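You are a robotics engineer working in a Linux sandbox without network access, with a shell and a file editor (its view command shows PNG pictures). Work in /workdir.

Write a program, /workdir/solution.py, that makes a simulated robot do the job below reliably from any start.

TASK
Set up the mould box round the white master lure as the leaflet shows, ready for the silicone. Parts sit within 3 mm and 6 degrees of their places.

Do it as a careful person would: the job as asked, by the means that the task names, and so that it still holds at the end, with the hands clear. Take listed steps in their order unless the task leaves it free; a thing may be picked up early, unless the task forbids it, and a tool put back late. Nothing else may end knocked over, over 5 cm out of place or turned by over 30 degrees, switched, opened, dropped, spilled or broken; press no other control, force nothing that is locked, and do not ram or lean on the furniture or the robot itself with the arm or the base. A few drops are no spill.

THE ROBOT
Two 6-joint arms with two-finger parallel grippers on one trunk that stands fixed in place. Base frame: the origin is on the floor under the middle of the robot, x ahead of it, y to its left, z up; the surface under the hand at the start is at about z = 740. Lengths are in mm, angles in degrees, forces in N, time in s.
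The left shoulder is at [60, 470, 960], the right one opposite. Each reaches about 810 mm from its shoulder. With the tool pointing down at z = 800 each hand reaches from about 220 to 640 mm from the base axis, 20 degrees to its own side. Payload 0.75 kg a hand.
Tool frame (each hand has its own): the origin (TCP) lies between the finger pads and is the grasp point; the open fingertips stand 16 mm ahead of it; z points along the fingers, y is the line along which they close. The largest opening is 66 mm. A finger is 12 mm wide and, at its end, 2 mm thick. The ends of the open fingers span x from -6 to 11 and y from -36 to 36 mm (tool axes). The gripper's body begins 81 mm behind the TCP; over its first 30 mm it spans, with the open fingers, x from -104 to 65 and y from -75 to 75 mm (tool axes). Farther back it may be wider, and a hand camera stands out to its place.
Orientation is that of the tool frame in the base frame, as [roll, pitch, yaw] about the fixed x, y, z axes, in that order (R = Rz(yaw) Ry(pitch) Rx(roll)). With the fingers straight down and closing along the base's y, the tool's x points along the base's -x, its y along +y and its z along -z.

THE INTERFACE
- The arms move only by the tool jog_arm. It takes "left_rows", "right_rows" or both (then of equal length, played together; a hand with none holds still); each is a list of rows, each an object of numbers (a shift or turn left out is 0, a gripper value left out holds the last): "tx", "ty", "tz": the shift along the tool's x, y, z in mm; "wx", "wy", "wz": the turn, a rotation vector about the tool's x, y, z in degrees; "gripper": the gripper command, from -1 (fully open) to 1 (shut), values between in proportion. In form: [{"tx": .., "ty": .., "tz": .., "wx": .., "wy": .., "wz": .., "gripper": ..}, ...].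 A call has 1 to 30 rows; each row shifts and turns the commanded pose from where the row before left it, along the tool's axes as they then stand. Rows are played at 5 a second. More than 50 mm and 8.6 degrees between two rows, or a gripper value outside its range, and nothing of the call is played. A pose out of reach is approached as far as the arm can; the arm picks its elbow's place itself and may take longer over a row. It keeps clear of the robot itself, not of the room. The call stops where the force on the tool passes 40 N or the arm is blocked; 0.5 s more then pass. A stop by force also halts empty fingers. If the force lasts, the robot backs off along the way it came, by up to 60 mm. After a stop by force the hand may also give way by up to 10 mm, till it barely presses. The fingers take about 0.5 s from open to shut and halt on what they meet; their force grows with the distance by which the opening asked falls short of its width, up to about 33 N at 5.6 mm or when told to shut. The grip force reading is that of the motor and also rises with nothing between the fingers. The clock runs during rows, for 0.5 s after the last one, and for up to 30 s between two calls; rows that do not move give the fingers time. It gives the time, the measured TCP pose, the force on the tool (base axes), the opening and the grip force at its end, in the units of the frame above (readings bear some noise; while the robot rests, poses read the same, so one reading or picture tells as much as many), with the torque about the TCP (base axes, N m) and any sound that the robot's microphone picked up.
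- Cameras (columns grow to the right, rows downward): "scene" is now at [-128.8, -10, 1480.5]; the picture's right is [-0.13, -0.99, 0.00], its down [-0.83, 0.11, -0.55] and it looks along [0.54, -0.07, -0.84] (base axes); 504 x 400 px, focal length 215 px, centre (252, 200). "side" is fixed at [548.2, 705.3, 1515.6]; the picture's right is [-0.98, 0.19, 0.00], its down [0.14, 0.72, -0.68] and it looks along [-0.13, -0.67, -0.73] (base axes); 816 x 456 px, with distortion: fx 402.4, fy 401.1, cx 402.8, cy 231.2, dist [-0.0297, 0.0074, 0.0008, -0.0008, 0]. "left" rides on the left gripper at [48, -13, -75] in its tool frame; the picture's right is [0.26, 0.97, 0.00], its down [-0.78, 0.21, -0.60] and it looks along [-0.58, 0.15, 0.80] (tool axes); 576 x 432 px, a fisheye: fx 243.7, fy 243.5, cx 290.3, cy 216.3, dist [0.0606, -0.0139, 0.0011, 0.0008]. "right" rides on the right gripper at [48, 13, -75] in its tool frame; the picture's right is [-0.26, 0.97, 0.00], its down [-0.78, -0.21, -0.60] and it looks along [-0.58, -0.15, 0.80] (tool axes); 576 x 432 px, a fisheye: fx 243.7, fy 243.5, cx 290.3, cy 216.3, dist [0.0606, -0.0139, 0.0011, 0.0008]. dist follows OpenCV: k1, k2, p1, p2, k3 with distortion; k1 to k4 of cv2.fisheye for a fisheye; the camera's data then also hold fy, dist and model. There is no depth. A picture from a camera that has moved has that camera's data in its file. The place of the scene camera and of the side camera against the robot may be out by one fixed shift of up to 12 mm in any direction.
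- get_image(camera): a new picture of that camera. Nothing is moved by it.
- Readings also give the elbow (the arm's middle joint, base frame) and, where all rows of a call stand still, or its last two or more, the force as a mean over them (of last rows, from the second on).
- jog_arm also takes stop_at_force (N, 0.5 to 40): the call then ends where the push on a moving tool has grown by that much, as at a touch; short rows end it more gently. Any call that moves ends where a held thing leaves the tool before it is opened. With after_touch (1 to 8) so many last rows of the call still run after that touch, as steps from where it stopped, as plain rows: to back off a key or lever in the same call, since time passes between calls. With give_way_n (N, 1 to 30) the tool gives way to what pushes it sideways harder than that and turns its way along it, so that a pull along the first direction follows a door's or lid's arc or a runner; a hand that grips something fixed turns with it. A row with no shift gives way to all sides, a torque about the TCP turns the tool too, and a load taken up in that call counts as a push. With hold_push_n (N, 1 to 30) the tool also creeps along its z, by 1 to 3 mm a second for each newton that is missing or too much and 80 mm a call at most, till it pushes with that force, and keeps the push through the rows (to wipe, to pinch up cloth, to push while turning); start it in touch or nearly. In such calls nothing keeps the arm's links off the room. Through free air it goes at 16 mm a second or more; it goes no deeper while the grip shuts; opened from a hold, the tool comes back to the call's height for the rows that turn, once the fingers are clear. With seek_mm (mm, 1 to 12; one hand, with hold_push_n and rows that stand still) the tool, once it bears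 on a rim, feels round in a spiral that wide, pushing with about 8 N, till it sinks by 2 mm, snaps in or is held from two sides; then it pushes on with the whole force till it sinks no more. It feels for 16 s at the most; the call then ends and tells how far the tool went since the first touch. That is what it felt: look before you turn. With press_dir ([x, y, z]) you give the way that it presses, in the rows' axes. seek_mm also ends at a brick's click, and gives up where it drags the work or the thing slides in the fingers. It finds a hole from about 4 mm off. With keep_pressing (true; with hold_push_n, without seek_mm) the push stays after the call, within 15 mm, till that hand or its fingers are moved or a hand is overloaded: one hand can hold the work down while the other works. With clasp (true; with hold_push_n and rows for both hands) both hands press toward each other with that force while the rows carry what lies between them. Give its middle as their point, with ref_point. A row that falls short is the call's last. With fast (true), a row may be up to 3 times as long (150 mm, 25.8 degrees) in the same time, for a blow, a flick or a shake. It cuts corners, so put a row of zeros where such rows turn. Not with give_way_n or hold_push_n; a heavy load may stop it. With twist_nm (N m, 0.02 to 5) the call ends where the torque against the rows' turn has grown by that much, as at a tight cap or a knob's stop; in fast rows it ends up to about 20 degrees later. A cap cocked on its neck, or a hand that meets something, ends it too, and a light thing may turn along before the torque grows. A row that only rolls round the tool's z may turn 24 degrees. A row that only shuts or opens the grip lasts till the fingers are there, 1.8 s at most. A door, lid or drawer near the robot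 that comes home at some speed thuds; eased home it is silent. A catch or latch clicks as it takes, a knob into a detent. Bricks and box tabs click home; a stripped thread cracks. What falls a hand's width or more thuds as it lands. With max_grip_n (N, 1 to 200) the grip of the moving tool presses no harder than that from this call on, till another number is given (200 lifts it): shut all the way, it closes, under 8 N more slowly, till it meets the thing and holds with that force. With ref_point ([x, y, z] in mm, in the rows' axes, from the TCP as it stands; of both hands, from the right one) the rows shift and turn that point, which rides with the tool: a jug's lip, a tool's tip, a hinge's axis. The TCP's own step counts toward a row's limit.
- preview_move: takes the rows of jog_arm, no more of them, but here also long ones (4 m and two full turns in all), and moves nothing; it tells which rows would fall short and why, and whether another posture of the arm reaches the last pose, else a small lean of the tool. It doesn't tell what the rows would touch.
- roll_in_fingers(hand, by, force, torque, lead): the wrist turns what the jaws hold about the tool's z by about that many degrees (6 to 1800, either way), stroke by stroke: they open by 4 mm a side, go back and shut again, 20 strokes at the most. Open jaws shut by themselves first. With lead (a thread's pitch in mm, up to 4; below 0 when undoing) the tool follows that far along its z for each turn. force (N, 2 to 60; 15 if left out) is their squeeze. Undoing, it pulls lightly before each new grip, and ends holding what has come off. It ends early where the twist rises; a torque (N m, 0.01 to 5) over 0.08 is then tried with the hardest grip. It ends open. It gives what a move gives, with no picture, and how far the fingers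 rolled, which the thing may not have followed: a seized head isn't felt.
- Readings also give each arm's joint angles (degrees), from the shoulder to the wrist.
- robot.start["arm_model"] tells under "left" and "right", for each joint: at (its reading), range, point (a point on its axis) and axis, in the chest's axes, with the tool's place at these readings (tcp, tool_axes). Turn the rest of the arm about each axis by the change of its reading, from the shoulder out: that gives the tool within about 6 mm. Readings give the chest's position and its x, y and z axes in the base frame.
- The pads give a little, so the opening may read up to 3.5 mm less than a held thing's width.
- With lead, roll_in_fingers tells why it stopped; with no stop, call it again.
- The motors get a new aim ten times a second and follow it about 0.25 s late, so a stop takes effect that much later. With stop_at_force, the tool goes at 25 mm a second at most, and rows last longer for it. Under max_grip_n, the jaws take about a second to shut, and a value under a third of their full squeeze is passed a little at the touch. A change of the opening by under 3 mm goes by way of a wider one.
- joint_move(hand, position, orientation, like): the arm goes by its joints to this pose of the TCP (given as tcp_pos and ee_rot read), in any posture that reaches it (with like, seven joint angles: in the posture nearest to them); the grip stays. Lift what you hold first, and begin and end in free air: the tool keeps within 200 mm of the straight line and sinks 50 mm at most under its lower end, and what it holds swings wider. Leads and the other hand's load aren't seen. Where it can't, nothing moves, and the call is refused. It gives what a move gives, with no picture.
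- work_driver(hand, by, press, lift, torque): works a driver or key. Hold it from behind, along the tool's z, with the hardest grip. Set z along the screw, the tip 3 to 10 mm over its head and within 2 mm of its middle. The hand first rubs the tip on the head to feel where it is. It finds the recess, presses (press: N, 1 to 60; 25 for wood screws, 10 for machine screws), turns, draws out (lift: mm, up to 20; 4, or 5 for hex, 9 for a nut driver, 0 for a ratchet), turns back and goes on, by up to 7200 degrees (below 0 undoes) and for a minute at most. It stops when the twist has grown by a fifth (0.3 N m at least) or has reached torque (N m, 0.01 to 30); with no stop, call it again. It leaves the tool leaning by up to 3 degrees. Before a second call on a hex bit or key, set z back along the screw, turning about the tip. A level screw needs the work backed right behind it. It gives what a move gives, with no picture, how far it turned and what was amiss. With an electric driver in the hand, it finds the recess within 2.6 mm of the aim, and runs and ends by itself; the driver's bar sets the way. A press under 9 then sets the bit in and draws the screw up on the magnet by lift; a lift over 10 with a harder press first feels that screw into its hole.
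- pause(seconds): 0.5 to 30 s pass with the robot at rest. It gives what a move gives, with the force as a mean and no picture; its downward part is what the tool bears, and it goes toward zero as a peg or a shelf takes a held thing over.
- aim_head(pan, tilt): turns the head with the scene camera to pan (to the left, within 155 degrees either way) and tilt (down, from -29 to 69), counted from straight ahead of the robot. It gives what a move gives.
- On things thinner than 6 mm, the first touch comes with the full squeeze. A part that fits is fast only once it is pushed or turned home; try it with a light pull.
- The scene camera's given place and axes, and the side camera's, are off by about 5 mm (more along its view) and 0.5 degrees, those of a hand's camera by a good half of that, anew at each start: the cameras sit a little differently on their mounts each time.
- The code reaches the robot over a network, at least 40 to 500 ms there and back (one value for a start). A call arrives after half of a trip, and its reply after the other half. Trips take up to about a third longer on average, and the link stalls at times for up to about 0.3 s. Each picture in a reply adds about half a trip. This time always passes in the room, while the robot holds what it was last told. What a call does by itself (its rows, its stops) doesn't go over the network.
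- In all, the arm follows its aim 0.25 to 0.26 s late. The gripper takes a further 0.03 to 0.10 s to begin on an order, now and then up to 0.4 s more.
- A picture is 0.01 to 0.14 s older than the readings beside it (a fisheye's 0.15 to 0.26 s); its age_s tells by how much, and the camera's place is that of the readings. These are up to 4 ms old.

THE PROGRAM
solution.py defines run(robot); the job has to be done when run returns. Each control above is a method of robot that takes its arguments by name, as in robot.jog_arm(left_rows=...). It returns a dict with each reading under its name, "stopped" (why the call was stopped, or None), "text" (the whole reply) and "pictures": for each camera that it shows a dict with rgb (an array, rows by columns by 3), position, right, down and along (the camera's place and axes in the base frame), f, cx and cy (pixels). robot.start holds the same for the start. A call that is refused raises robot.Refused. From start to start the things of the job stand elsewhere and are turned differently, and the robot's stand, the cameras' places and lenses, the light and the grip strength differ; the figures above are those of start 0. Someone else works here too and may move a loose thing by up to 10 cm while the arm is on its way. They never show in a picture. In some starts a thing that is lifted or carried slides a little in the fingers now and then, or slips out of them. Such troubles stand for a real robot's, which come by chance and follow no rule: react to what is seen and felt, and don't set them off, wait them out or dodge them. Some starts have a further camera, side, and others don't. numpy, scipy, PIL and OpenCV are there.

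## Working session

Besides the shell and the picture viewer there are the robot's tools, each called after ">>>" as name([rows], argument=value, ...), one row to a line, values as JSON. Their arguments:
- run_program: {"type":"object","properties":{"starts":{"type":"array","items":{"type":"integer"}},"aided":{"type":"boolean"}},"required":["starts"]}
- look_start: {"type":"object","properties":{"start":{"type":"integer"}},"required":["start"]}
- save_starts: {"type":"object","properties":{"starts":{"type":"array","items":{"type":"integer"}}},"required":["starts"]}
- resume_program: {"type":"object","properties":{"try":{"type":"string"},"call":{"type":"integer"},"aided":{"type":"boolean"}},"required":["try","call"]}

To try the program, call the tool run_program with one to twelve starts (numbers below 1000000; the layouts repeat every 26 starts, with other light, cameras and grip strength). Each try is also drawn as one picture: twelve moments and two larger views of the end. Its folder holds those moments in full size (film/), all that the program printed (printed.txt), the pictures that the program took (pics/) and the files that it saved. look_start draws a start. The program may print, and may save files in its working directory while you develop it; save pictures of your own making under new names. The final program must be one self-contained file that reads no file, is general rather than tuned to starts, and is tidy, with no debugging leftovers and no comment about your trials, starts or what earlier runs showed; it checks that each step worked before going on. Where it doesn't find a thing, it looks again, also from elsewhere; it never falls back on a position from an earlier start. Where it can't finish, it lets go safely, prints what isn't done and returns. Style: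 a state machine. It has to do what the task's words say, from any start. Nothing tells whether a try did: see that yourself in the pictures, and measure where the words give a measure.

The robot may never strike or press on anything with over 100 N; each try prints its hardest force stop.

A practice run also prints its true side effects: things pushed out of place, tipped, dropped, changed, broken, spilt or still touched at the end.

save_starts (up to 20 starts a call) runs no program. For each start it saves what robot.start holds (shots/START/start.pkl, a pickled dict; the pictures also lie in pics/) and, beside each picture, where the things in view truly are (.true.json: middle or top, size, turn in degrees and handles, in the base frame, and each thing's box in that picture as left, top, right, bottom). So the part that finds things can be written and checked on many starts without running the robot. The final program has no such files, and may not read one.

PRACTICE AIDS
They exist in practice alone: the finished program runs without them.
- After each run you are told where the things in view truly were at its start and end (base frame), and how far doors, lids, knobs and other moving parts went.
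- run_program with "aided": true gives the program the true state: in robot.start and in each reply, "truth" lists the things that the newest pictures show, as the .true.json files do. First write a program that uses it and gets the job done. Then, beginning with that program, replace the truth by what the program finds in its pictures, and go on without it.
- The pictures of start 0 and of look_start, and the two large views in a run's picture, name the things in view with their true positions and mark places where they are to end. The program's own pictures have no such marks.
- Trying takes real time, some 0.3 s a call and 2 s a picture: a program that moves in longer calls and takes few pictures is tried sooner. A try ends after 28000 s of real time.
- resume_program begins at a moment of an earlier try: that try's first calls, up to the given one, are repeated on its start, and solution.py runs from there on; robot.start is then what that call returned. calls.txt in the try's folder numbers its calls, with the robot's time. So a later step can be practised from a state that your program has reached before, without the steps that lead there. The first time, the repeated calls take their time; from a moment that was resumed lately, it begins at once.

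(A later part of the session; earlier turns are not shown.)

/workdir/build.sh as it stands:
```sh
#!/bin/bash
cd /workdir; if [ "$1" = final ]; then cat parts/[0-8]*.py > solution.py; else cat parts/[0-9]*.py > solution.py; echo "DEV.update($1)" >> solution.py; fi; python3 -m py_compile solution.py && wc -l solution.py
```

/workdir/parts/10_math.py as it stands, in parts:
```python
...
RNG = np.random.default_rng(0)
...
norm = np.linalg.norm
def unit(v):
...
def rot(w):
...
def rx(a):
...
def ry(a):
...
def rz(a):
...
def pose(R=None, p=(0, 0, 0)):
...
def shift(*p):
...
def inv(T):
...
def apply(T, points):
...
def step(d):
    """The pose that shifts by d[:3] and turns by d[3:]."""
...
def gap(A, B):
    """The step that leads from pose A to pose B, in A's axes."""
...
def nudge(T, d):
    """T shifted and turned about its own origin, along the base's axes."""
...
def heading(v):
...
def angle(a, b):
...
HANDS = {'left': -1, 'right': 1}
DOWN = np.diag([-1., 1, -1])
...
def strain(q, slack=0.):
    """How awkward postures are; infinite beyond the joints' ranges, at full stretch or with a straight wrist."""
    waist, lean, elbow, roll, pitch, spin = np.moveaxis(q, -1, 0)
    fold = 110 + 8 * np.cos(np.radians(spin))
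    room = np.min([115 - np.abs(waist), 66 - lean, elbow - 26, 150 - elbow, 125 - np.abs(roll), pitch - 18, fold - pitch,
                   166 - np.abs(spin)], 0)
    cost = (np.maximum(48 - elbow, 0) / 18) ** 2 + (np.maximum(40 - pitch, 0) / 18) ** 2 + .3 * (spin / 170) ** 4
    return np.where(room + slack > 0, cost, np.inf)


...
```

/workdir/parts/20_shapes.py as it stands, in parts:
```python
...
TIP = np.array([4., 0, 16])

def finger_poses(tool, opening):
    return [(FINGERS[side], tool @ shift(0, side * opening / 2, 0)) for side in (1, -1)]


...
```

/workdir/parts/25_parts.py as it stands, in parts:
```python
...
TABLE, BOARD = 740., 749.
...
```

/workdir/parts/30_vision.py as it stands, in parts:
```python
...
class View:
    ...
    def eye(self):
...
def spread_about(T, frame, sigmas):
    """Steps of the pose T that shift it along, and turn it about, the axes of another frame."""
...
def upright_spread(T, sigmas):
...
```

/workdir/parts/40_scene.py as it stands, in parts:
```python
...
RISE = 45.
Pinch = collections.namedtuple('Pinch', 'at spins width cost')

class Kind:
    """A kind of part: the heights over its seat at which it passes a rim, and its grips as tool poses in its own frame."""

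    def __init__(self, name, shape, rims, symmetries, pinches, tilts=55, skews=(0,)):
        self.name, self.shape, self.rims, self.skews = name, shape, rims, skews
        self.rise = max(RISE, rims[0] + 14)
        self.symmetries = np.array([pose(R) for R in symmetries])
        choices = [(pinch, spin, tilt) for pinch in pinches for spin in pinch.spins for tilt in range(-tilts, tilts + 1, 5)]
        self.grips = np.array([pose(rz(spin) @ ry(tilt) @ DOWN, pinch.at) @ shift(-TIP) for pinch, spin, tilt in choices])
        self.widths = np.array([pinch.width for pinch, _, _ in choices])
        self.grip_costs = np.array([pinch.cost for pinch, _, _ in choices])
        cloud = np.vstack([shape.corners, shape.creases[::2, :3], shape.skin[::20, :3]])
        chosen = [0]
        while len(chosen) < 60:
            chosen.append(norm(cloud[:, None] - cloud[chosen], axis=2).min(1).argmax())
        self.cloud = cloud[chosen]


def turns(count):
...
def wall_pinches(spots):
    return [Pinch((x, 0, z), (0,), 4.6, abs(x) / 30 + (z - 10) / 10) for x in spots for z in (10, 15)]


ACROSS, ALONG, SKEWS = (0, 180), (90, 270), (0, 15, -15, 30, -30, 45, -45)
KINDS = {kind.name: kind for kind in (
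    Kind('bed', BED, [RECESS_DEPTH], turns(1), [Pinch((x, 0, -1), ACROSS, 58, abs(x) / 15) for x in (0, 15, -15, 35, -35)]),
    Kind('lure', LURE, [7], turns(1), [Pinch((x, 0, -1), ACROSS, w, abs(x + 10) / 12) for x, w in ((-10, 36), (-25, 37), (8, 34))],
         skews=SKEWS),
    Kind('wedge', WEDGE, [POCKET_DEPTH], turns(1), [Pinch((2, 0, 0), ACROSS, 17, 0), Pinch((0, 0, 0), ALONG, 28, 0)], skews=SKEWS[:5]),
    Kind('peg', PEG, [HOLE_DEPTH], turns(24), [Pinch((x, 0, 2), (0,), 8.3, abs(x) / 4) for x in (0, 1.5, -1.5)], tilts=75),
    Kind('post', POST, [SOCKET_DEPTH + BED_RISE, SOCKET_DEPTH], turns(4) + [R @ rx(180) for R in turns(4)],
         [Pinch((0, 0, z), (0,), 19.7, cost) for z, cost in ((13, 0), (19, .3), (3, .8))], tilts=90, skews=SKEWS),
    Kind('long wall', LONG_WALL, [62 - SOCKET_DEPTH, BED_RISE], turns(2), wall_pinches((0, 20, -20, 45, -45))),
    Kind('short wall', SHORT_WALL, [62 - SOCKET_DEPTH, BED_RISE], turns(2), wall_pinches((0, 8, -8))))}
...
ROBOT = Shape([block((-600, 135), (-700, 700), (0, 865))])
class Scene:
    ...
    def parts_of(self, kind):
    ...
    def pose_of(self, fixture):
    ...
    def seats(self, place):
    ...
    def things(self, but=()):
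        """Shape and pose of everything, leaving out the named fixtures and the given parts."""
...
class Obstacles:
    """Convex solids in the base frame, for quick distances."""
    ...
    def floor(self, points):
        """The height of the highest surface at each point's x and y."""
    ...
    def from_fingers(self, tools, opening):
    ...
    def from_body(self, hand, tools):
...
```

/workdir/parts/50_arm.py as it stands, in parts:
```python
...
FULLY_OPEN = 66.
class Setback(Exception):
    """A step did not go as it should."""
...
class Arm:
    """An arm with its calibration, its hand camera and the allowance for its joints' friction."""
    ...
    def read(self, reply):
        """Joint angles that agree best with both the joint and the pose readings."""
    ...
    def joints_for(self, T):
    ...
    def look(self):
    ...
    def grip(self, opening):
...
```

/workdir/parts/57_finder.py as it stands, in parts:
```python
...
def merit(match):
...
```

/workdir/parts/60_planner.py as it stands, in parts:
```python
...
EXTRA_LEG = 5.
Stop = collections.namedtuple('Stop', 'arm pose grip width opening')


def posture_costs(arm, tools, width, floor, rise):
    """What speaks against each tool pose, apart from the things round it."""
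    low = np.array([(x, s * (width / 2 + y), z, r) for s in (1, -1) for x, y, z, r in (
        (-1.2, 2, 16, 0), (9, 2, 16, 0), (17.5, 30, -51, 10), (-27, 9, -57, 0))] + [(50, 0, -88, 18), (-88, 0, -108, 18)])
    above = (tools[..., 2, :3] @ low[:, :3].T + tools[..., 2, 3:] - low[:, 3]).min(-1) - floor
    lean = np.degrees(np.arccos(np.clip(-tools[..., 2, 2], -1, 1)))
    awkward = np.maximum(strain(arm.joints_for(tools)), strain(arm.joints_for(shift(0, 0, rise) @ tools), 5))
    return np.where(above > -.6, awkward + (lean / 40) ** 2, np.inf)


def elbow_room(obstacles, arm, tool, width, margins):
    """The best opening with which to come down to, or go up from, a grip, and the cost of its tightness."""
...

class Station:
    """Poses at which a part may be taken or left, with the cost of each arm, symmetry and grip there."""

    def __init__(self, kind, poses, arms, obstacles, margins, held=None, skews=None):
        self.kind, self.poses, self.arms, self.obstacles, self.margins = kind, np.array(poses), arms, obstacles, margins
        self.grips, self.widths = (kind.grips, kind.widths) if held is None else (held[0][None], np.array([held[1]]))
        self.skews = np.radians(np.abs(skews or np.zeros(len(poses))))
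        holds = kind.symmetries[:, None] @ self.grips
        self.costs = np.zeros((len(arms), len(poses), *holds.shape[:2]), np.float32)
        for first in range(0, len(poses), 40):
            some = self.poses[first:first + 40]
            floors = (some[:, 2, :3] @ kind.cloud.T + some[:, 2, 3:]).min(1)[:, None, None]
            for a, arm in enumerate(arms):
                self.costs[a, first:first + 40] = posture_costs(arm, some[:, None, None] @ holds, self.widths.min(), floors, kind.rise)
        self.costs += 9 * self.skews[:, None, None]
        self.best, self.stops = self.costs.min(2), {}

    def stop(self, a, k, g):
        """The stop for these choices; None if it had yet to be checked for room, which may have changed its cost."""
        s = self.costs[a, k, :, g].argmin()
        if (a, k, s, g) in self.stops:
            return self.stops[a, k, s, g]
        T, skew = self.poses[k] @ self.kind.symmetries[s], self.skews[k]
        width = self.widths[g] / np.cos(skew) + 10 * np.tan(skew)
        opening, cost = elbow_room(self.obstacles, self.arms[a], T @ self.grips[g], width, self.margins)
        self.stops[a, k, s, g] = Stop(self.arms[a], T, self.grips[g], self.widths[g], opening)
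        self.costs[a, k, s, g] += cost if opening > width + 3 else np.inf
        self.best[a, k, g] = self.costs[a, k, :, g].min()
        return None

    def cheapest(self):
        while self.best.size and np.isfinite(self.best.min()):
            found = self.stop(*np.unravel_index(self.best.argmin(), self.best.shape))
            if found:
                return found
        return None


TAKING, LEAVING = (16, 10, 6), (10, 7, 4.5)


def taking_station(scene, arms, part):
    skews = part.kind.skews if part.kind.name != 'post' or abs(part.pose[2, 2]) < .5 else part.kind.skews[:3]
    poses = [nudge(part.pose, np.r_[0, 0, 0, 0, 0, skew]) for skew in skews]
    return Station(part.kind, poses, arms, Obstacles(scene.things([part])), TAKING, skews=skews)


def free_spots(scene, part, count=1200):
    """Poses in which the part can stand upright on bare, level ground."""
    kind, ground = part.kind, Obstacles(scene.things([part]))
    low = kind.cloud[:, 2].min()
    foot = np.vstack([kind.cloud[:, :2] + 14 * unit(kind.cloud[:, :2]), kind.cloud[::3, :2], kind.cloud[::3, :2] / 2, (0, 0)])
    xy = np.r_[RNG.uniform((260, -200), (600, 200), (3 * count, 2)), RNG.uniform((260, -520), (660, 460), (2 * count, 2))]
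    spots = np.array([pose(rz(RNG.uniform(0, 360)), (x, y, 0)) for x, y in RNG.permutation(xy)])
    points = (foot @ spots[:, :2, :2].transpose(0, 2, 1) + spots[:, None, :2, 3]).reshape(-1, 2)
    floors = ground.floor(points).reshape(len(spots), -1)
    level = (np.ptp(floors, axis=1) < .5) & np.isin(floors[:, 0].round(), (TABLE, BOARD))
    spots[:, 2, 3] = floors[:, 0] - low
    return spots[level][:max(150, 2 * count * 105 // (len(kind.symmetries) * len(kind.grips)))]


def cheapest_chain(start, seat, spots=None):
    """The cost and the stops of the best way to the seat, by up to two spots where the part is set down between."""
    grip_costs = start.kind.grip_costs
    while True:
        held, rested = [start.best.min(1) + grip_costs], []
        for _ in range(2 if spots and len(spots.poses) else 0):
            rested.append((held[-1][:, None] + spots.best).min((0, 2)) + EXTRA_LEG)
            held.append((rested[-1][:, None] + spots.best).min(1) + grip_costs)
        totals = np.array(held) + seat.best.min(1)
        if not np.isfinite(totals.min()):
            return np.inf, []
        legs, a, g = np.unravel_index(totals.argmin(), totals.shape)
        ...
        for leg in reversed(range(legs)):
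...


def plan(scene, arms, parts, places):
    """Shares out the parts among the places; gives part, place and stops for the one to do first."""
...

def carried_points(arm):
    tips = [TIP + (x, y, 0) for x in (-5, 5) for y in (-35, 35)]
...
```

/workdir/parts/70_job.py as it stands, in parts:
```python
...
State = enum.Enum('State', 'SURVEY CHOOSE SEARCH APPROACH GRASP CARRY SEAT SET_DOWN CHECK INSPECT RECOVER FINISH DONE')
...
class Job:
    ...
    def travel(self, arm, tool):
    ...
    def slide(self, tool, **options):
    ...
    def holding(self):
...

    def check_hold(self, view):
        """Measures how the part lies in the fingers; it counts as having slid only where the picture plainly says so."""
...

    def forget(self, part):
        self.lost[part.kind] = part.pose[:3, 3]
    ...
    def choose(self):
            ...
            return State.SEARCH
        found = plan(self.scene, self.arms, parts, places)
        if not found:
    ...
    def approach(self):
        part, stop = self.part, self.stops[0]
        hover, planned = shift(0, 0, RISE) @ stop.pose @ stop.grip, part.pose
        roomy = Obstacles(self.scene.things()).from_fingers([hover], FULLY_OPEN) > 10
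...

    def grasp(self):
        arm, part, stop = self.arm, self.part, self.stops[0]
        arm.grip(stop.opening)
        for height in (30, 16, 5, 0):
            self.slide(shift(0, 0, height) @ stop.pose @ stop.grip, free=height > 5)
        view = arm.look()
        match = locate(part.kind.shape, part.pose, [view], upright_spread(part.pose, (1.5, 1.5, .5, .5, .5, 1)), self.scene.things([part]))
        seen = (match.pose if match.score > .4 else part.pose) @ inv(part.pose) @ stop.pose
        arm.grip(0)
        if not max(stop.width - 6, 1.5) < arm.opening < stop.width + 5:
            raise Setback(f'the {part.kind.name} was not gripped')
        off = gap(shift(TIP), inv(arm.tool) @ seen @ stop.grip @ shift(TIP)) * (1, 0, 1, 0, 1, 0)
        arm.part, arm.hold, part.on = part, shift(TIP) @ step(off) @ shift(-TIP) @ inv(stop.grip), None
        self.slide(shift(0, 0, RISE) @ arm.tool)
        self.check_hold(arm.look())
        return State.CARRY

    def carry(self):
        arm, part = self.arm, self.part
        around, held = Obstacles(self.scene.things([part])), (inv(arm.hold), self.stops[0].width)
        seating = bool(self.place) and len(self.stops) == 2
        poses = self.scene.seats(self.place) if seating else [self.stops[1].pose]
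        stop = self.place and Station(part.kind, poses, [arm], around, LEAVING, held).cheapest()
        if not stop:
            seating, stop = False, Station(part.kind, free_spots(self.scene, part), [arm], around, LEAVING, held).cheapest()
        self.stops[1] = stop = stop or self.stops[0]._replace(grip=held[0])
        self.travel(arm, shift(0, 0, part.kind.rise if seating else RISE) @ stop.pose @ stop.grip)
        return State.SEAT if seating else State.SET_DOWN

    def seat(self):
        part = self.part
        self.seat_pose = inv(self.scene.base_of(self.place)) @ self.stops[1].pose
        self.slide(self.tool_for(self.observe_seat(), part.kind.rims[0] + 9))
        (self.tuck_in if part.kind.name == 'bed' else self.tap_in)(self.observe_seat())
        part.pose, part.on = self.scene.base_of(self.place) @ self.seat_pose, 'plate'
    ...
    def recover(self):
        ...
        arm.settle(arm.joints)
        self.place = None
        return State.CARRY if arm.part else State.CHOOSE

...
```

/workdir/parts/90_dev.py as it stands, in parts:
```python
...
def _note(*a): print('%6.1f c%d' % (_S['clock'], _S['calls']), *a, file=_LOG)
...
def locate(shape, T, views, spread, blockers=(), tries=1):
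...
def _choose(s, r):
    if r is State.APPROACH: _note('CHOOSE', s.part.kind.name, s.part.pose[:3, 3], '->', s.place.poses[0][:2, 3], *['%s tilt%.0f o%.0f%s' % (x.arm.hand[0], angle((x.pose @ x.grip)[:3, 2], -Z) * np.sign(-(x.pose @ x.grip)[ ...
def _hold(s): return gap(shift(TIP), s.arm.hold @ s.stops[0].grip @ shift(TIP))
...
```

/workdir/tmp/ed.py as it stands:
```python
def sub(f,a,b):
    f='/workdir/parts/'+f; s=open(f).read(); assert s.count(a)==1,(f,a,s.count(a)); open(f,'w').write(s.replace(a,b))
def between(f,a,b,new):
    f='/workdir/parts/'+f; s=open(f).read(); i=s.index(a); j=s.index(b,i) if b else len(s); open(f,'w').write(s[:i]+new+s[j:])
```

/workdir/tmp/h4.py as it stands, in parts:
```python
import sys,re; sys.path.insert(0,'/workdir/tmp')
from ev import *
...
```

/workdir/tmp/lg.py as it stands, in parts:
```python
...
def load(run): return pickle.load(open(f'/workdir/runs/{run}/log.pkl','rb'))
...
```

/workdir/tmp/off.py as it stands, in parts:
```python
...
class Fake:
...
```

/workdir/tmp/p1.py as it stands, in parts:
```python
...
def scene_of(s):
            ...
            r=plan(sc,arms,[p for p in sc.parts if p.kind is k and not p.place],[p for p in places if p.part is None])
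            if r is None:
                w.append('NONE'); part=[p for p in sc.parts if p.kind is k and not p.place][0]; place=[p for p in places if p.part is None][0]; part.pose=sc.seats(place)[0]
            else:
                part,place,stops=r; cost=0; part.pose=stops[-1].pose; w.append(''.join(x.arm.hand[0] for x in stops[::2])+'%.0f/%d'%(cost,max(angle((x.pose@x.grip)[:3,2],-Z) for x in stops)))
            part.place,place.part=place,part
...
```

```bash
cd /workdir && python3 - <<'E'
import pickle
st=pickle.load(open('shots/0/start.pkl','rb'))
m=st['arm_model']['left']; print(m.keys() if isinstance(m,dict) else type(m))
for k,v in m.items():
    if isinstance(v,list) and isinstance(v[0],dict):
        for j in v: print(j)
    else: print(k,v)
E
grep -h "short by" runs/*/log.txt | cut -c1-230 | sed 's/^.*c[0-9]* *! jog_arm//' | sort | uniq | head -12
```

```text
dict_keys(['at', 'range', 'point', 'axis', 'slides', 'tcp', 'tool_axes'])
at [60.39, 15.88, 0.0, 69.97, 0.01, 94.81, 60.28]
range [[-175.0, 175.0], [-104.0, 70.0], [0.0, 0.0], [2.0, 178.0], [-175.0, 175.0], [-105.0, 126.0], [-175.0, 175.0]]
point [[60.0, 470.0, -48.0], [60.0, 470.0, 0.0], [60.0, 470.0, 0.0], [128.9, 348.8, 272.3], [227.4, 175.4, 286.7], [276.7, 88.7, 294.0], [276.1, 89.8, 189.2]]
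axis [[0.0, 0.0, -1.0], [0.8694, 0.4941, 0.0], [0.0, 0.0, 0.0], [0.8694, 0.4941, 0.0], [-0.4928, 0.8671, -0.0723], [0.8694, 0.4941, -0.0002], [0.0059, -0.0099, 0.9999]]
slides [False, False, False, False, False, False, False]
tcp [275.6, 90.7, 94.2]
tool_axes [[-1.0, 0.001, 0.0051], [0.001, 1.0, 0.0099], [-0.0051, 0.0099, -0.9999]]
 None left hand out of reach, approached as far as the arm can: row 1 (row 1: the arm can't take that pose from this posture; short by 0.0 mm and 4.0 degrees) / left joints allow a turn about the tool's z of
 None left hand out of reach, approached as far as the arm can: row 4 (row 4: joint 2 at its end (1 is at the shoulder); short by 16.0 mm and 6.0 degrees) / left joints allow a turn about the tool's z of: [
 None right hand out of reach, approached as far as the arm can: row 1 (row 1: the arm would meet the robot's body; short by 4.0 mm and 0.0 degrees) / right joints allow a turn about the tool's z of: [40.0,
 None right hand out of reach, approached as far as the arm can: row 1 (row 1: the arm would meet the robot's body; short by 5.0 mm and 0.0 degrees) / right joints allow a turn about the tool's z of: [40.0,
 None right hand out of reach, approached as far as the arm can: row 2 (row 2: the arm would meet the robot's body; short by 3.0 mm and 0.0 degrees) / right joints allow a turn about the tool's z of: [40.0,
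 None right hand out of reach, approached as far as the arm can: row 2 (row 2: the arm would meet the robot's body; short by 6.0 mm and 0.0 degrees) / right joints allow a turn about the tool's z of: [0.0, 
 None right hand out of reach, approached as far as the arm can: row 2 (row 2: the arm would meet the robot's body; short by 6.0 mm and 0.0 degrees) / right joints allow a turn about the tool's z of: [40.0,
 None right hand out of reach, approached as far as the arm can: row 2 (row 2: the arm would meet the robot's body; short by 7.0 mm and 0.0 degrees) / right joints allow a turn about the tool's z of: [40.0,
 None right hand out of reach, approached as far as the arm can: row 2 (row 2: the arm would meet the robot's body; short by 9.0 mm and 0.0 degrees) / right joints allow a turn about the tool's z of: [0.0, 
 None right hand out of reach, approached as far as the arm can: row 3 (row 3: the arm would meet the robot's body; short by 3.0 mm and 1.0 degrees) / right joints allow a turn about the tool's z of: [40.0, 
 None right hand out of reach, approached as far as the arm can: row 3 (row 3: the arm would meet the robot's body; short by 7.0 mm and 0.0 degrees) / right joints allow a turn about the tool's z of: [40.0,
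 None right hand out of reach, approached as far as the arm can: row 3 (row 3: the arm would meet the robot's body; short by 9.0 mm and 0.0 degrees) / right joints allow a turn about the tool's z of: [40.0,
```

```bash
cd /workdir && python3 - <<'E'
import sys; sys.path.insert(0,'/workdir/tmp')
from ed import *
sub('10_math.py','66 - lean, elbow - 26,','68.8 - lean, elbow - 23,')
sub('10_math.py','''    cost = (np.maximum(48 - elbow, 0) / 18) ** 2 + (np.maximum(40 - pitch, 0) / 18) ** 2 + .3 * (spin / 170) ** 4
''','''    cost = (np.maximum([(48 - elbow) / 18, (40 - pitch) / 18, (lean - 64) / 3], 0) ** 2).sum(0) + .3 * (spin / 170) ** 4
''')
sub('40_scene.py','''    """A kind of part: the heights over its seat at which it passes a rim, and its grips as tool poses in its own frame."""

    def __init__(self, name, shape, rims, symmetries, pinches, tilts=55, skews=(0,)):
        self.name, self.shape, self.rims, self.skews = name, shape, rims, skews
''','''    """A kind of part: the heights over its seat at which it passes a rim, its grips as tool poses in its own frame,
    and the angles by which the fingers may be askew to it, about the vertical and about its length."""

    def __init__(self, name, shape, rims, symmetries, pinches, tilts=55, skews=(), rolls=()):
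        self.name, self.shape, self.rims = name, shape, rims
        self.skews, self.rolls = ([0] + [sign * a for a in angles for sign in (1, -1)] for angles in (skews, rolls))
''')
sub('40_scene.py','(0, 15, -15, 30, -30, 45, -45)','(15, 30, 45)')
sub('40_scene.py','for x in (0, 15, -15, 35, -35)]),','for x in (0, 15, -15, 35, -35)],\n         rolls=(5, 10)),')
sub('40_scene.py','skews=SKEWS[:5]','skews=SKEWS[:2]')
sub('40_scene.py','wall_pinches((0, 20, -20, 45, -45))),','wall_pinches((0, 20, -20, 45, -45)), rolls=(4, 8)),')
between('60_planner.py','class Station:','    def cheapest','''class Station:
    """Poses at which a part may be taken or left, with the cost of each arm, symmetry and grip there."""

    def __init__(self, kind, poses, arms, obstacles, margins, held=None, skews=None):
        self.kind, self.poses, self.arms, self.obstacles, self.margins = kind, np.array(poses), arms, obstacles, margins
        self.grips, self.widths = (kind.grips, kind.widths) if held is None else (held[0][None], np.array([held[1]]))
        self.skews = np.radians(np.zeros(len(poses)) if skews is None else skews)
        holds = kind.symmetries[:, None] @ self.grips
        self.costs = np.zeros((len(arms), len(poses), *holds.shape[:2]), np.float32)
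        for first in range(0, len(poses), 40):
            some = self.poses[first:first + 40]
            floors = (some[:, 2, :3] @ kind.cloud.T + some[:, 2, 3:]).min(1)[:, None, None]
            for a, arm in enumerate(arms):
                self.costs[a, first:first + 40] = posture_costs(arm, some[:, None, None] @ holds, self.widths.min(), floors, kind.rise)
        self.costs += (9 * self.skews + 3 * (self.skews > 0))[:, None, None]
        self.best, self.stops = self.costs.min(2), {}

    def stop(self, a, k, g):
        """The stop for these choices; None if it had yet to be checked for room, which may have changed its cost."""
        s = self.costs[a, k, :, g].argmin()
        if (a, k, s, g) in self.stops:
            return self.stops[a, k, s, g]
        T, skew = self.poses[k] @ self.kind.symmetries[s], self.skews[k]
        width = self.widths[g] / np.cos(skew) + 10 * np.tan(skew)
        opening, cost = elbow_room(self.obstacles, self.arms[a], T @ self.grips[g], width, self.margins)
        self.stops[a, k, s, g] = Stop(self.arms[a], T, self.grips[g], self.widths[g], opening)
        self.costs[a, k, s, g] += cost if opening > width + 3 else np.inf
        self.best[a, k, g] = self.costs[a, k, :, g].min()
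        return None

''')
between('60_planner.py','def taking_station','def cheapest_chain','''def taking_station(scene, arms, part):
    kind, lying = part.kind, abs(part.pose[2, 2]) < .5
    turns_aside = [Z * skew for skew in kind.skews if lying or kind.name != 'post' or abs(skew) < 20]
    turns_aside += [part.pose[:3, 0] * roll for roll in kind.rolls[1:]]
    poses = [nudge(part.pose, np.r_[0, 0, 0, turn]) for turn in turns_aside]
    return Station(kind, poses, arms, Obstacles(scene.things([part])), TAKING, skews=norm(turns_aside, axis=1))


def free_spots(scene, part, count=1200):
    """Poses on bare, level ground in which the part stands upright, or lies as it does now."""
    kind, ground, found = part.kind, Obstacles(scene.things([part])), []
    for R in [np.eye(3)] + [part.pose[:3, :3]] * int(abs(part.pose[2, 2]) < .5):
        cloud = kind.cloud @ R.T
        foot = np.vstack([cloud[:, :2] + 14 * unit(cloud[:, :2]), cloud[::3, :2], cloud[::3, :2] / 2, (0, 0)])
        xy = np.r_[RNG.uniform((260, -200), (600, 200), (3 * count, 2)), RNG.uniform((260, -520), (660, 460), (2 * count, 2))]
        spots = np.array([pose(rz(RNG.uniform(0, 360)), (x, y, 0)) for x, y in RNG.permutation(xy)])
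        points = (foot @ spots[:, :2, :2].transpose(0, 2, 1) + spots[:, None, :2, 3]).reshape(-1, 2)
        floors = ground.floor(points).reshape(len(spots), -1)
        level = (np.ptp(floors, axis=1) < .5) & np.isin(floors[:, 0].round(), (TABLE, BOARD))
        spots[:, 2, 3] = floors[:, 0] - cloud[:, 2].min()
        found += list(spots[level][:max(150, 2 * count * 105 // (len(kind.symmetries) * len(kind.grips)))] @ pose(R))
    return found


''')
E
cd tmp; (python3 p2.py 4 11 16 > p1a.txt 2>&1 &) ; python3 p2.py 22 24 7 17 18 23; sleep 5; cat p1a.txt
```

```text
22 post [ 751. -320.  750.] tilt 90 yaw 84 seat [555.35 -15.55 782.5 ] postures [ 0 26] [41 54] take False seat True []
24 post [ 729. -291.  750.] tilt 90 yaw 105 seat [634.94   8.95 782.5 ] postures [0 0] [11 20] take False seat True []
```

```bash
cd /workdir && python3 - <<'E'
import sys; sys.path.insert(0,'/workdir/tmp')
from ed import *
sub('40_scene.py',"'at spins width cost'","'at facings width cost'")
sub('40_scene.py','''        choices = [(pinch, spin, tilt) for pinch in pinches for spin in pinch.spins for tilt in range(-tilts, tilts + 1, 5)]
        self.grips = np.array([pose(rz(spin) @ ry(tilt) @ DOWN, pinch.at) @ shift(-TIP) for pinch, spin, tilt in choices])''','''        choices = [(pinch, facing, tilt) for pinch in pinches for facing in pinch.facings for tilt in range(-tilts, tilts + 1, 5)]
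        self.grips = np.array([pose(facing @ ry(tilt) @ DOWN, pinch.at) @ shift(-TIP) for pinch, facing, tilt in choices])''')
sub('40_scene.py','Pinch((x, 0, z), (0,), 4.6','Pinch((x, 0, z), turns(1), 4.6')
sub('40_scene.py','ACROSS, ALONG, SKEWS = (0, 180), (90, 270),','ACROSS, ALONG, SKEWS = turns(2), turns(4)[1::2],')
sub('40_scene.py','Pinch((x, 0, 2), (0,), 8.3','Pinch((x, 0, 2), turns(1), 8.3')
sub('40_scene.py','''[Pinch((0, 0, z), (0,), 19.7, cost) for z, cost in ((13, 0), (19, .3), (3, .8))], tilts=90, skews=SKEWS),''','''[Pinch((0, 0, z), turns(1), 19.7, cost) for z, cost in ((13, 0), (19, .3), (3, .8))] + [Pinch((0, 0, 0), [rx(90)], 62, 6)],
         tilts=90, skews=SKEWS),''')
sub('60_planner.py','''    low = np.array([(x, s * (width / 2 + y), z, r) for s in (1, -1) for x, y, z, r in (
        (-1.2, 2, 16, 0), (9, 2, 16, 0), (17.5, 30, -51, 10), (-27, 9, -57, 0))] + [(50, 0, -88, 18), (-88, 0, -108, 18)])
    above = (tools[..., 2, :3] @ low[:, :3].T + tools[..., 2, 3:] - low[:, 3]).min(-1) - floor
''','''    low = np.array([(x, s * y, z, r) for s in (1, -1) for x, y, z, r in (
        (-1.2, 2, 16, 0), (9, 2, 16, 0), (17.5, 30, -51, 10), (-27, 9, -57, 0))] + [(50, 0, -88, 18), (-88, 0, -108, 18)])
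    above = (tools[..., 2, :3] @ low[:, :3].T + tools[..., 2, 3:] - low[:, 3]).min(-1) - np.abs(tools[..., 2, 1]) * widths / 2 - floor
''')
sub('60_planner.py','tools, width, floor, rise','tools, widths, floor, rise')
sub('60_planner.py','holds, self.widths.min(), floors','holds, self.widths, floors')
E
cd tmp; (python3 p1.py $(seq 0 12) > p1a.txt 2>&1 &) ; python3 p1.py $(seq 13 25) > p1b.txt 2>&1; sleep 20; cat p1a.txt p1b.txt | sed 's/\([lr]\)0\//\1/g; s/ | / /g' | cut -c1-200
```

```text
0 16s bed l25 lure lr30 wedg l5 peg r40 r20 l15 l10 post rr45 r10 r5 r0 long r0 r0 shor r5 r0
1 10s bed l35 lure lr50 wedg l20 peg lr5 lr0 l25 l20 post r60 r50 r20 r0 long r0 r0 shor r15 r0
2 9s bed l20 lure lr15 wedg l0 peg lr15 l40 l5 l5 post r60 r55 r20 r5 long r0 r0 shor r5 r0
3 13s bed lr10 lure lr5 wedg l15 peg l20 r15 r15 l10 post r45 r55 l15 r0 long r15 r10 shor rl15 r0
4 15s bed lr5 lure lr0 wedg lr30 peg lr45 l30 l20 r20 post r55 r15 r0 r0 long r10 r0 shor r25 r0
5 4s bed l15 lure l5 wedg r0 peg l30 l25 l0 l0 post r15 r5 r0 r0 long r0 r0 shor r5 r0
6 14s bed lr5 lure lr0 wedg rl25 peg l40 l20 r10 r0 post r40 r25 r0 r0 long r15 r5 shor rl25 r0
7 8s bed l25 lure r15 wedg r0 peg l40 l30 l10 l5 post rl15 r35 r5 r0 long r25 r10 shor rl5 r0
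8 8s bed r10 lure lr0 wedg l5 peg l35 r25 l10 l5 post r55 r30 r0 r0 long r20 r5 shor rl5 r0
9 16s bed l20 lure l15 wedg l15 peg lr5 l40 l5 l5 post rl50 l5 r5 r5 long rl20 r0 shor r15 r5
10 16s bed lr0 lure lr30 wedg l25 peg lr10 l30 l20 r20 post r65 r15 r0 r0 long r5 r0 shor r25 r0
11 19s bed lr15 lure lr5 wedg l20 peg lr50 l15 r10 r10 post r70 r30 l30 r0 long r25 r10 shor rl20 r0
12 7s bed l10 lure ll40 wedg l35 peg r30 l25 l5 l0 post r35 r20 l10 r5 long rl15 r20 shor r25 r15
13 15s bed r0 lure lr30 wedg l10 peg r40 r20 l15 l10 post r55 r15 r0 r0 long r15 r0 shor r25 r0
14 25s bed l30 lure lr0 wedg lr20 peg lr20 lr5 l15 l10 post r65 r30 r10 r0 long rl35 r0 shor r15 r5
15 8s bed l30 lure lr0 wedg l10 peg lr20 l45 l15 l10 post l25 r20 r0 r0 long r15 r0 shor r35 r0
16 16s bed l20 lure r10 wedg lr35 peg lr50 l15 r5 l0 post r55 l5 r0 r0 long r20 r5 shor rl5 r0
17 7s bed l10 lure ll30 wedg l10 peg l30 l25 l0 l0 post r55 r15 r10 r0 long rl10 r5 shor r20 r10
18 25s bed lr20 lure r15 wedg lr25 peg l50 l35 l25 l15 post rl55 r45 r5 r0 long r30 r20 shor rl20 r0
19 10s bed r25 lure lr0 wedg ll30 peg r40 l40 l15 l10 post l30 r20 r0 r0 long r15 r0 shor r45 r0
20 13s bed r30 lure r0 wedg r15 peg l40 l30 r25 r0 post rl45 r65 r5 r0 long r0 r0 shor r5 r0
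21 10s bed l20 lure lr40 wedg lr15 peg l40 l35 l5 l0 post r60 r15 r10 r0 long rl20 r0 shor r20 r5
22 18s bed lr10 lure lr25 wedg lr0 peg lr45 l35 l25 r5 post rr45 r35 r5 r0 long r9 r25 shor r25 r0
23 10s bed l35 lure lr35 wedg lr0 peg lr0 l20 l10 r5 post r75 l45 r5 r0 long r25 r5 shor r40 r0
24 29s bed lr20 lure lr15 wedg r5 peg l40 l30 r25 r10 post r45 r0 r0 NONE long r25 r20 shor rl40 r0
25 10s bed r5 lure lr0 wedg lr15 peg lr25 r35 l20 l15 post r55 r15 r5 r0 long r20 r0 shor r25 r0
```

```bash
cd /workdir
cd tmp && cat > p3.py <<'E'
from p1 import *
st=pickle.load(open('/workdir/shots/0/start.pkl','rb')); arms=[Arm(Fake(st),h) for h in HANDS]
sc=scene_of(24); part=min(sc.parts,key=lambda p:norm(p.pose[:2,3]-(729,-291)))
a=taking_station(sc,arms,part); print(np.isfinite(a.costs).sum((1,2,3))); s=a.cheapest(); print(s and (s.width,s.opening,angle((s.pose@s.grip)[:3,2],-Z)))
print([(p.kind.name,p.pose[:3,3]) for p in sc.parts if norm(p.pose[:3,3]-part.pose[:3,3])<170])
ob=a.obstacles; k=part.kind
for g in np.flatnonzero(k.widths>60):
  for S in k.symmetries:
    T=part.pose@S@k.grips[g]; q=arms[1].joints_for(T); c=posture_costs(arms[1],T[None],62,740,45)
    if 25<angle(T[:3,2],-Z)<60 and T[0,2]>0 and S is not None and T[2,0]>-2: 
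        r=(round(angle(T[:3,2],-Z)),q.round().tolist(),c.round(1).tolist(),round(ob.from_body('right',[T])),round(ob.from_fingers([T],66)))
        if r not in globals().setdefault('seen',[]): seen.append(r); print(r)
E
python3 p3.py
```

```text
[ 0 74]
None
[('post', array([ 729., -291.,  750.])), ('long wall', array([ 637., -359.,  777.]))]
(25, [15.0, 71.0, 30.0, 0.0, 54.0, 180.0], [inf], 3, 8)
(30, [15.0, 65.0, 44.0, 0.0, 41.0, 180.0], [inf], -4, 7)
(55, [15.0, 58.0, 71.0, 180.0, 4.0, -180.0], [inf], -14, 0)
(35, [15.0, 62.0, 53.0, 0.0, 30.0, 180.0], [inf], -9, 7)
(50, [15.0, 58.0, 68.0, 0.0, 4.0, -0.0], [inf], -6, -1)
(40, [15.0, 60.0, 60.0, 0.0, 21.0, 180.0], [inf], -12, 2)
(45, [15.0, 59.0, 63.0, 0.0, 13.0, -0.0], [inf], -5, 3)
(45, [15.0, 59.0, 65.0, 0.0, 11.0, 180.0], [inf], -15, 0)
(40, [15.0, 61.0, 57.0, 0.0, 23.0, -0.0], [1.9], -9, 7)
(50, [15.0, 58.0, 69.0, 0.0, 3.0, 180.0], [inf], -18, 1)
(35, [15.0, 63.0, 49.0, 0.0, 33.0, -0.0], [0.9], -12, 7)
(55, [15.0, 58.0, 73.0, 180.0, 6.0, 0.0], [inf], -21, -1)
(30, [15.0, 67.0, 39.0, 0.0, 44.0, -0.0], [2.0], -3, 7)
(25, [15.0, 77.0, 17.0, 0.0, 61.0, -0.0], [inf], 4, 8)
```

```bash
cd /workdir && python3 - <<'E'
import sys; sys.path.insert(0,'/workdir/tmp')
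from ed import *
sub('20_shapes.py','''def finger_poses(tool, opening):''','''def at_tip(d):
    """A step about the point between the fingertips, in the tool's axes."""
    return shift(TIP) @ step(d) @ shift(-TIP)


def finger_poses(tool, opening):''')
sub('60_planner.py','''Stop = collections.namedtuple('Stop', 'arm pose grip width opening')
''','''TAKING, LEAVING = (16, 10, 6), (10, 7, 4.5)


class Stop(collections.namedtuple('Stop', 'arm pose grip askew width opening')):
    """A part's pose with the grip on it and the step by which the open fingers are askew to that."""

    @property
    def tool(self):
        return self.pose @ self.grip @ at_tip(self.askew)
''')
sub('60_planner.py','''TAKING, LEAVING = (16, 10, 6), (10, 7, 4.5)


def taking_station''','''def taking_station''')
between('60_planner.py','class Station:','    def cheapest','''class Station:
    """Poses at which a part may be taken or left, with the cost of each arm, symmetry and grip there."""

    def __init__(self, kind, poses, arms, obstacles, margins, held=None, skews=None):
        self.kind, self.poses, self.arms, self.obstacles, self.margins = kind, np.array(poses), arms, obstacles, margins
        self.grips, self.widths = (kind.grips, kind.widths) if held is None else (held[0][None], np.array([held[1]]))
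        self.skews = np.zeros((len(poses), 3)) if skews is None else np.array(skews)
        holds = kind.symmetries[:, None] @ self.grips @ shift(TIP)
        self.costs = np.zeros((len(arms), len(poses), *holds.shape[:2]), np.float32)
        for some in (slice(first, first + 40) for first in range(0, len(poses), 40)):
            floors = (self.poses[some, 2, :3] @ kind.cloud.T + self.poses[some, 2, 3:]).min(1)[:, None, None]
            tips = self.poses[some, None, None] @ holds
            tips[..., :3, :3] = np.array([rot(w) for w in self.skews[some]])[:, None, None] @ tips[..., :3, :3]
            for a, arm in enumerate(arms):
                self.costs[a, some] = posture_costs(arm, tips @ shift(-TIP), self.widths, floors, kind.rise)
        self.costs += (norm(self.skews, axis=1) / 7 + 3 * self.skews.any(1))[:, None, None]
        self.best, self.stops = self.costs.min(2), {}

    def stop(self, a, k, g):
        """The stop for these choices; None if it had yet to be checked for room, which may have changed its cost."""
        s = self.costs[a, k, :, g].argmin()
        if (a, k, s, g) in self.stops:
            return self.stops[a, k, s, g]
        T, skew = self.poses[k] @ self.kind.symmetries[s], np.radians(norm(self.skews[k]))
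        width = self.widths[g] / np.cos(skew) + 10 * np.tan(skew)
        stop = Stop(self.arms[a], T, self.grips[g], np.r_[0, 0, 0, self.skews[k] @ (T @ self.grips[g])[:3, :3]], self.widths[g], None)
        opening, cost = elbow_room(self.obstacles, stop.arm, stop.tool, width, self.margins)
        self.stops[a, k, s, g] = stop._replace(opening=opening)
        self.costs[a, k, s, g] += cost if opening > width + 3 else np.inf
        self.best[a, k, g] = self.costs[a, k, :, g].min()
        return None

''')
between('60_planner.py','def taking_station','def free_spots','''def taking_station(scene, arms, part, but=()):
    kind, lying = part.kind, abs(part.pose[2, 2]) < .5
    skews = [Z * skew for skew in kind.skews if lying or kind.name != 'post' or abs(skew) < 20]
    skews += [part.pose[:3, 0] * roll for roll in kind.rolls[1:]]
    return Station(kind, [part.pose] * len(skews), arms, Obstacles(scene.things([part, *but])), TAKING, skews=skews)


''')
sub('60_planner.py','''def carried_points(arm):''','''def plan_clearing(scene, arms, part):
    """A loose neighbour that keeps the hands from a part, with the stops that take it well out of the way."""
    loose = sorted((other for other in scene.parts if not other.place), key=lambda other: norm(other.pose[:3, 3] - part.pose[:3, 3]))
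    for other in loose[1:4] * (not taking_station(scene, arms, part).cheapest()):
        if taking_station(scene, arms, part, [other]).cheapest():
            busy = np.array([thing.pose[:3, 3] for thing in scene.parts])
            spots = sorted(free_spots(scene, other), key=lambda T: -norm(busy - T[:3, 3], axis=1).min())
            start = taking_station(scene, arms, other)
            stops = cheapest_chain(start, Station(other.kind, spots[:len(spots) // 3], arms, start.obstacles, TAKING[:2]))[1]
            if stops:
                return other, None, stops
    return None


def carried_points(arm):''')
sub('70_job.py','found = plan(self.scene, self.arms, parts, places)','found = plan(self.scene, self.arms, parts, places) or plan_clearing(self.scene, self.arms, parts[0])')
sub('70_job.py','hover, planned = shift(0, 0, RISE) @ stop.pose @ stop.grip, part.pose','hover, planned = shift(0, 0, RISE) @ stop.tool, part.pose')
between('70_job.py','    def grasp(self):','    def seat(self):','''    def grasp(self):
        arm, part, stop = self.arm, self.part, self.stops[0]
        arm.grip(stop.opening)
        for height in (30, 16, 5, 0):
            self.slide(shift(0, 0, height) @ stop.tool, free=height > 5)
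        view = arm.look()
        match = locate(part.kind.shape, part.pose, [view], upright_spread(part.pose, (1.5, 1.5, .5, .5, .5, 1)), self.scene.things([part]))
        seen = (match.pose if match.score > .4 else part.pose) @ inv(part.pose) @ stop.tool
        arm.grip(0)
        if not max(stop.width - 6, 1.5) < arm.opening < min(stop.width + 5 + norm(stop.askew) / 2, FULLY_OPEN - 1):
            raise Setback(f'the {part.kind.name} was not gripped')
        off = at_tip(gap(arm.tool @ shift(TIP), seen @ shift(TIP)) * (1, 0, 1, 0, 1, 0))
        holds = [off @ at_tip(-stop.askew * share) @ inv(stop.grip) for share in np.linspace(0, 1, 1 + int(norm(stop.askew) / 4))]
        arm.part, arm.hold, part.on = part, holds[0], None
        self.slide(shift(0, 0, RISE) @ arm.tool)
        view = arm.look()
        arm.hold = max(holds, key=lambda hold: merit(self.fit_hold(view, hold, (1, 1, 1, 1.5, 1.5, 1.5))))
        self.check_hold(view)
        return State.CARRY

    def carry(self):
        arm, part = self.arm, self.part
        around, held = Obstacles(self.scene.things([part])), (inv(arm.hold), self.stops[0].width)
        seating = bool(self.place) and len(self.stops) == 2
        goals = self.scene.seats(self.place) if seating else [stop.pose for stop in self.stops[1:2]]
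        stop = goals and Station(part.kind, goals, [arm], around, LEAVING, held).cheapest()
        if not stop:
            seating, stop = False, Station(part.kind, free_spots(self.scene, part), [arm], around, LEAVING, held).cheapest()
        stop = stop or self.stops[0]
        self.stops[1:] = [stop]
        self.travel(arm, shift(0, 0, part.kind.rise if seating else RISE) @ stop.tool)
        return State.SEAT if seating else State.SET_DOWN

''')
between('70_job.py','    def check_hold(self, view):','    def forget(','''    def fit_hold(self, view, hold, sigmas, tries=2):
        T, part = view.tool @ hold, self.arm.part
        return locate(part.kind.shape, T, [view], spread_about(T, view.tool @ shift(TIP), sigmas), self.around([part]), tries)

    def check_hold(self, view):
        """Measures how the part lies in the fingers; it counts as having slid only where the picture plainly says so."""
        if not self.holding():
            raise Setback('the part is no longer in the fingers')
        firm = self.fit_hold(view, self.arm.hold, (.4, .3, .4, .4, .5, .6))
        slid = self.fit_hold(view, self.arm.hold, (4, .5, 5, 2, 10, 4), 4)
        match = slid if slid.score - firm.score > max(.15, 7 / (firm.count + 1)) else firm
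        if match.score > .3:
            self.arm.hold = inv(view.tool) @ match.pose

''')
sub('70_job.py','''        self.place = None
        return State.CARRY if arm.part''','''        self.place, self.stops = None, self.stops[:1]
        return State.CARRY if arm.part''')
sub('90_dev.py',"'->', s.place.poses[0][:2, 3], *['%s tilt%.0f o%.0f%s' % (x.arm.hand[0], angle((x.pose @ x.grip)[:3, 2], -Z) * np.sign(-(x.pose @ x.grip)[2, 0]), x.opening,","'->', s.place and s.place.poses[0][:2, 3], *['%s tilt%.0f%s o%.0f%s' % (x.arm.hand[0], angle(x.tool[:3, 2], -Z) * np.sign(-x.tool[2, 0]), ' SKEW%s' % x.askew[3:] if x.askew.any() else '', x.opening,")
sub('90_dev.py',"if r is State.APPROACH: _note('CHOOSE'","if r is State.APPROACH: _note('CHOOSE'")
E
cd tmp; python3 - <<'E'
s=open('p1.py').read()
s=s.replace("            if r is None:\n","""            if r is None:
                c=plan_clearing(sc,arms,[p for p in sc.parts if p.kind is k and not p.place][0])
                if c: c[0].pose=c[2][-1].pose; w.append('CLEAR(%s %s)'%(c[0].kind.name,c[0].pose[:2,3].round())); continue
""",1).replace("'%.0f/%d'%(cost,max(angle((x.pose@x.grip)[:3,2],-Z) for x in stops))","'%d'%max(angle(x.tool[:3,2],-Z) for x in stops)+''.join('s%.0f'%norm(x.askew) for x in stops if x.askew.any())+'E'*int(k.name=='post' and stops[0].width>60)")
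open('p1.py','w').write(s)
E
(python3 p1.py $(seq 0 12) > p1a.txt 2>&1 &) ; python3 p1.py $(seq 13 25) > p1b.txt 2>&1; sleep 20; cat p1a.txt p1b.txt | sed 's/ | / /g' | cut -c1-200 | grep -E "[0-9]s[0-9]|NONE|CLEAR|E |rror|line"
```

```text
0 14s bed l25 lure lr30s15 wedg l5 peg r40 r20 l15 l10 post rr45 r10 r5 r0 long r0 r0 shor r5 r0
11 18s bed lr15s10 lure lr5 wedg l20 peg lr50 l15 r10 r10 post r70 r30 l30 r0 long r25 r10 shor rl20 r0
12 8s bed l10 lure ll40s15 wedg l35 peg r30 l25 l5 l0 post r35 r20 l10 r5 long rl15 r20 shor r25 r15
13 15s bed r0 lure lr35s30 wedg l10 peg r40 r20 l15 l10 post r55s15 r15 r0 r0 long r15 r0 shor r25 r0
17 6s bed l10 lure ll35s30 wedg l10 peg l30 l25 l0 l0 post r55 r15 r10 r0 long rl10 r5 shor r20 r10
22 18s bed lr10 lure NONE wedg lr0 peg lr45 l35 l25 r5 post rr45E r35 r5 r0 long r9s8 r25 shor r25 r0
23 10s bed l35 lure lr35s15 wedg lr0 peg lr0 l20 l10 r5 post r75 l45 r5 r0 long r25 r5 shor r40 r0
24 36s bed lr20 lure lr15 wedg r5 peg l40 l30 r25 r10 post r45 r0 r0 CLEAR(long wall [ 280. -309.]) rl45E long r20 r20 shor rl40 r0
```

```bash
cd /workdir && cd tmp && python3 p2.py 22 2>&1 | tail -3; cat > p3.py <<'E'
from p1 import *
st=pickle.load(open('/workdir/shots/0/start.pkl','rb')); arms=[Arm(Fake(st),h) for h in HANDS]
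sc=scene_of(22); part=sc.parts_of(KINDS['lure'])[0]; print(part.pose[:3,3],heading(part.pose[:,0]), sc.pose_of('plate')[:3,3],heading(sc.pose_of('plate')[:,0]))
a=taking_station(sc,arms,part); print(np.isfinite(a.costs).sum((2,3))); s=a.cheapest(); print(s and (s.width,s.opening,angle(s.tool[:3,2],-Z),s.askew))
print([(p.kind.name,p.pose[:3,3]) for p in sc.parts if norm(p.pose[:3,3]-part.pose[:3,3])<170])
E
python3 p3.py
```

```text
22 lure [677. 335. 749.] tilt 0 yaw 179 seat [ 537.64 -131.64  778.2 ] postures [251   0] [ 0 75] take False seat True []
[677. 335. 749.] 179.0 [ 538.   -122.    751.25] -82.0
[[29 48 14 43 46 25 46]
 [ 0  0  0  0  0  0  0]]
None
[('lure', array([677., 335., 749.])), ('wedge', array([575., 339., 754.])), ('peg', array([744., 224., 750.])), ('peg', array([532., 255., 759.]))]
```

```bash
cd /workdir/tmp && cat >> p3.py <<'E'
for n,(sh,T) in sc.fixtures.items(): print(n,T[:3,3],heading(T[:,0]))
seen=sorted(a.stops.values(),key=lambda s:norm(s.askew))[:40:4]
for s in seen:
    print(round(angle(s.tool[:3,2],-Z)),apply(s.grip,TIP).round(),norm(s.askew).round(),[(n,round(Obstacles([f]).from_body('left',[s.tool])),round(Obstacles([f]).from_fingers([s.tool],s.width+6),1)) for n,f in sc.fixtures.items() if n in('room','leaflet','parts board')],round(a.obstacles.from_body('left',[s.tool])))
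E
python3 p3.py | tail -17
```

```text
[('lure', array([677., 335., 749.])), ('wedge', array([575., 339., 754.])), ('peg', array([744., 224., 750.])), ('peg', array([532., 255., 759.]))]
robot [0. 0. 0.] 0.0
plate [ 538.   -122.    751.25] -82.0
parts board [556.76 212.38 749.  ] -7.024849170554799
walls board [ 561.99 -412.3   749.  ] 3.297911393442896
room [ 348.74 -687.09  740.  ] -0.05838088058744642
leaflet [794.17 -87.64 740.  ] -0.8620322278044773
15 [ 8.  0. -1.] 0.0 [('parts board', 24, np.float64(-2.4)), ('room', 24, np.float64(6.6)), ('leaflet', 24, np.float64(25.0))] 24
25 [-10.   0.  -1.] 0.0 [('parts board', 24, np.float64(-3.3)), ('room', 24, np.float64(5.7)), ('leaflet', 24, np.float64(25.0))] 24
20 [-10.   0.  -1.] 0.0 [('parts board', 24, np.float64(-2.8)), ('room', 24, np.float64(6.2)), ('leaflet', 24, np.float64(25.0))] 24
30 [-25.   0.  -1.] 0.0 [('parts board', 24, np.float64(-3.7)), ('room', 24, np.float64(5.3)), ('leaflet', 24, np.float64(25.0))] 24
10 [ 8.  0. -1.] 0.0 [('parts board', 24, np.float64(-1.9)), ('room', 24, np.float64(7.1)), ('leaflet', 24, np.float64(25.0))] 24
30 [-10.   0.  -1.] 0.0 [('parts board', 24, np.float64(-3.6)), ('room', 24, np.float64(5.4)), ('leaflet', 24, np.float64(25.0))] 24
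35 [-25.   0.  -1.] 0.0 [('parts board', 24, np.float64(-4.0)), ('room', 24, np.float64(5.0)), ('leaflet', 24, np.float64(25.0))] 17
40 [-25.   0.  -1.] 0.0 [('parts board', 24, np.float64(-4.3)), ('room', 24, np.float64(4.5)), ('leaflet', 24, np.float64(25.0))] 19
40 [-10.   0.  -1.] 15.0 [('parts board', 16, np.float64(-4.3)), ('room', 24, np.float64(4.7)), ('leaflet', 24, np.float64(25.0))] 16
45 [-25.   0.  -1.] 15.0 [('parts board', 3, np.float64(-3.8)), ('room', 12, np.float64(4.3)), ('leaflet', 24, np.float64(25.0))] 3
```

```bash
cd /workdir && python3 - <<'E'
import sys; sys.path.insert(0,'/workdir/tmp')
from ed import *
sub('40_scene.py','''[Pinch((x, 0, -1), ACROSS, w, abs(x + 10) / 12) for x, w in ((-10, 36), (-25, 37), (8, 34))],
         skews=SKEWS),''','''[Pinch((x, 0, z), ACROSS, width, abs(x + 10) / 12 + z + 1)
                                       for x, width in ((-10, 36), (-25, 37), (8, 34)) for z in (-1, 1.5)], skews=SKEWS),''')
E
cd tmp; python3 p1.py 22 0 13 | cut -c1-200; cd ..; ./build.sh "limit=330,skip=('peg','post','long wall','short wall')"; free -m | head -2
```

```text
22 16s bed lr10 | lure lr15 | wedg l35 | peg lr45 l40 l30 r5 | post rr45E r35 r5 r0 | long r9s8 r25 | shor r25 r0
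0 10s bed l25 | lure lr30s15 | wedg l5 | peg r40 r20 l15 l10 | post rr45 r10 r5 r0 | long r0 r0 | shor r5 r0
13 11s bed r0 | lure lr35s30 | wedg l10 | peg r40 r20 l15 l10 | post r55s15 r15 r0 r0 | long r15 r0 | shor r25 r0
1999 solution.py
               total        used        free      shared  buff/cache   available
Mem:            3984         333        3548          13         328        3651
```

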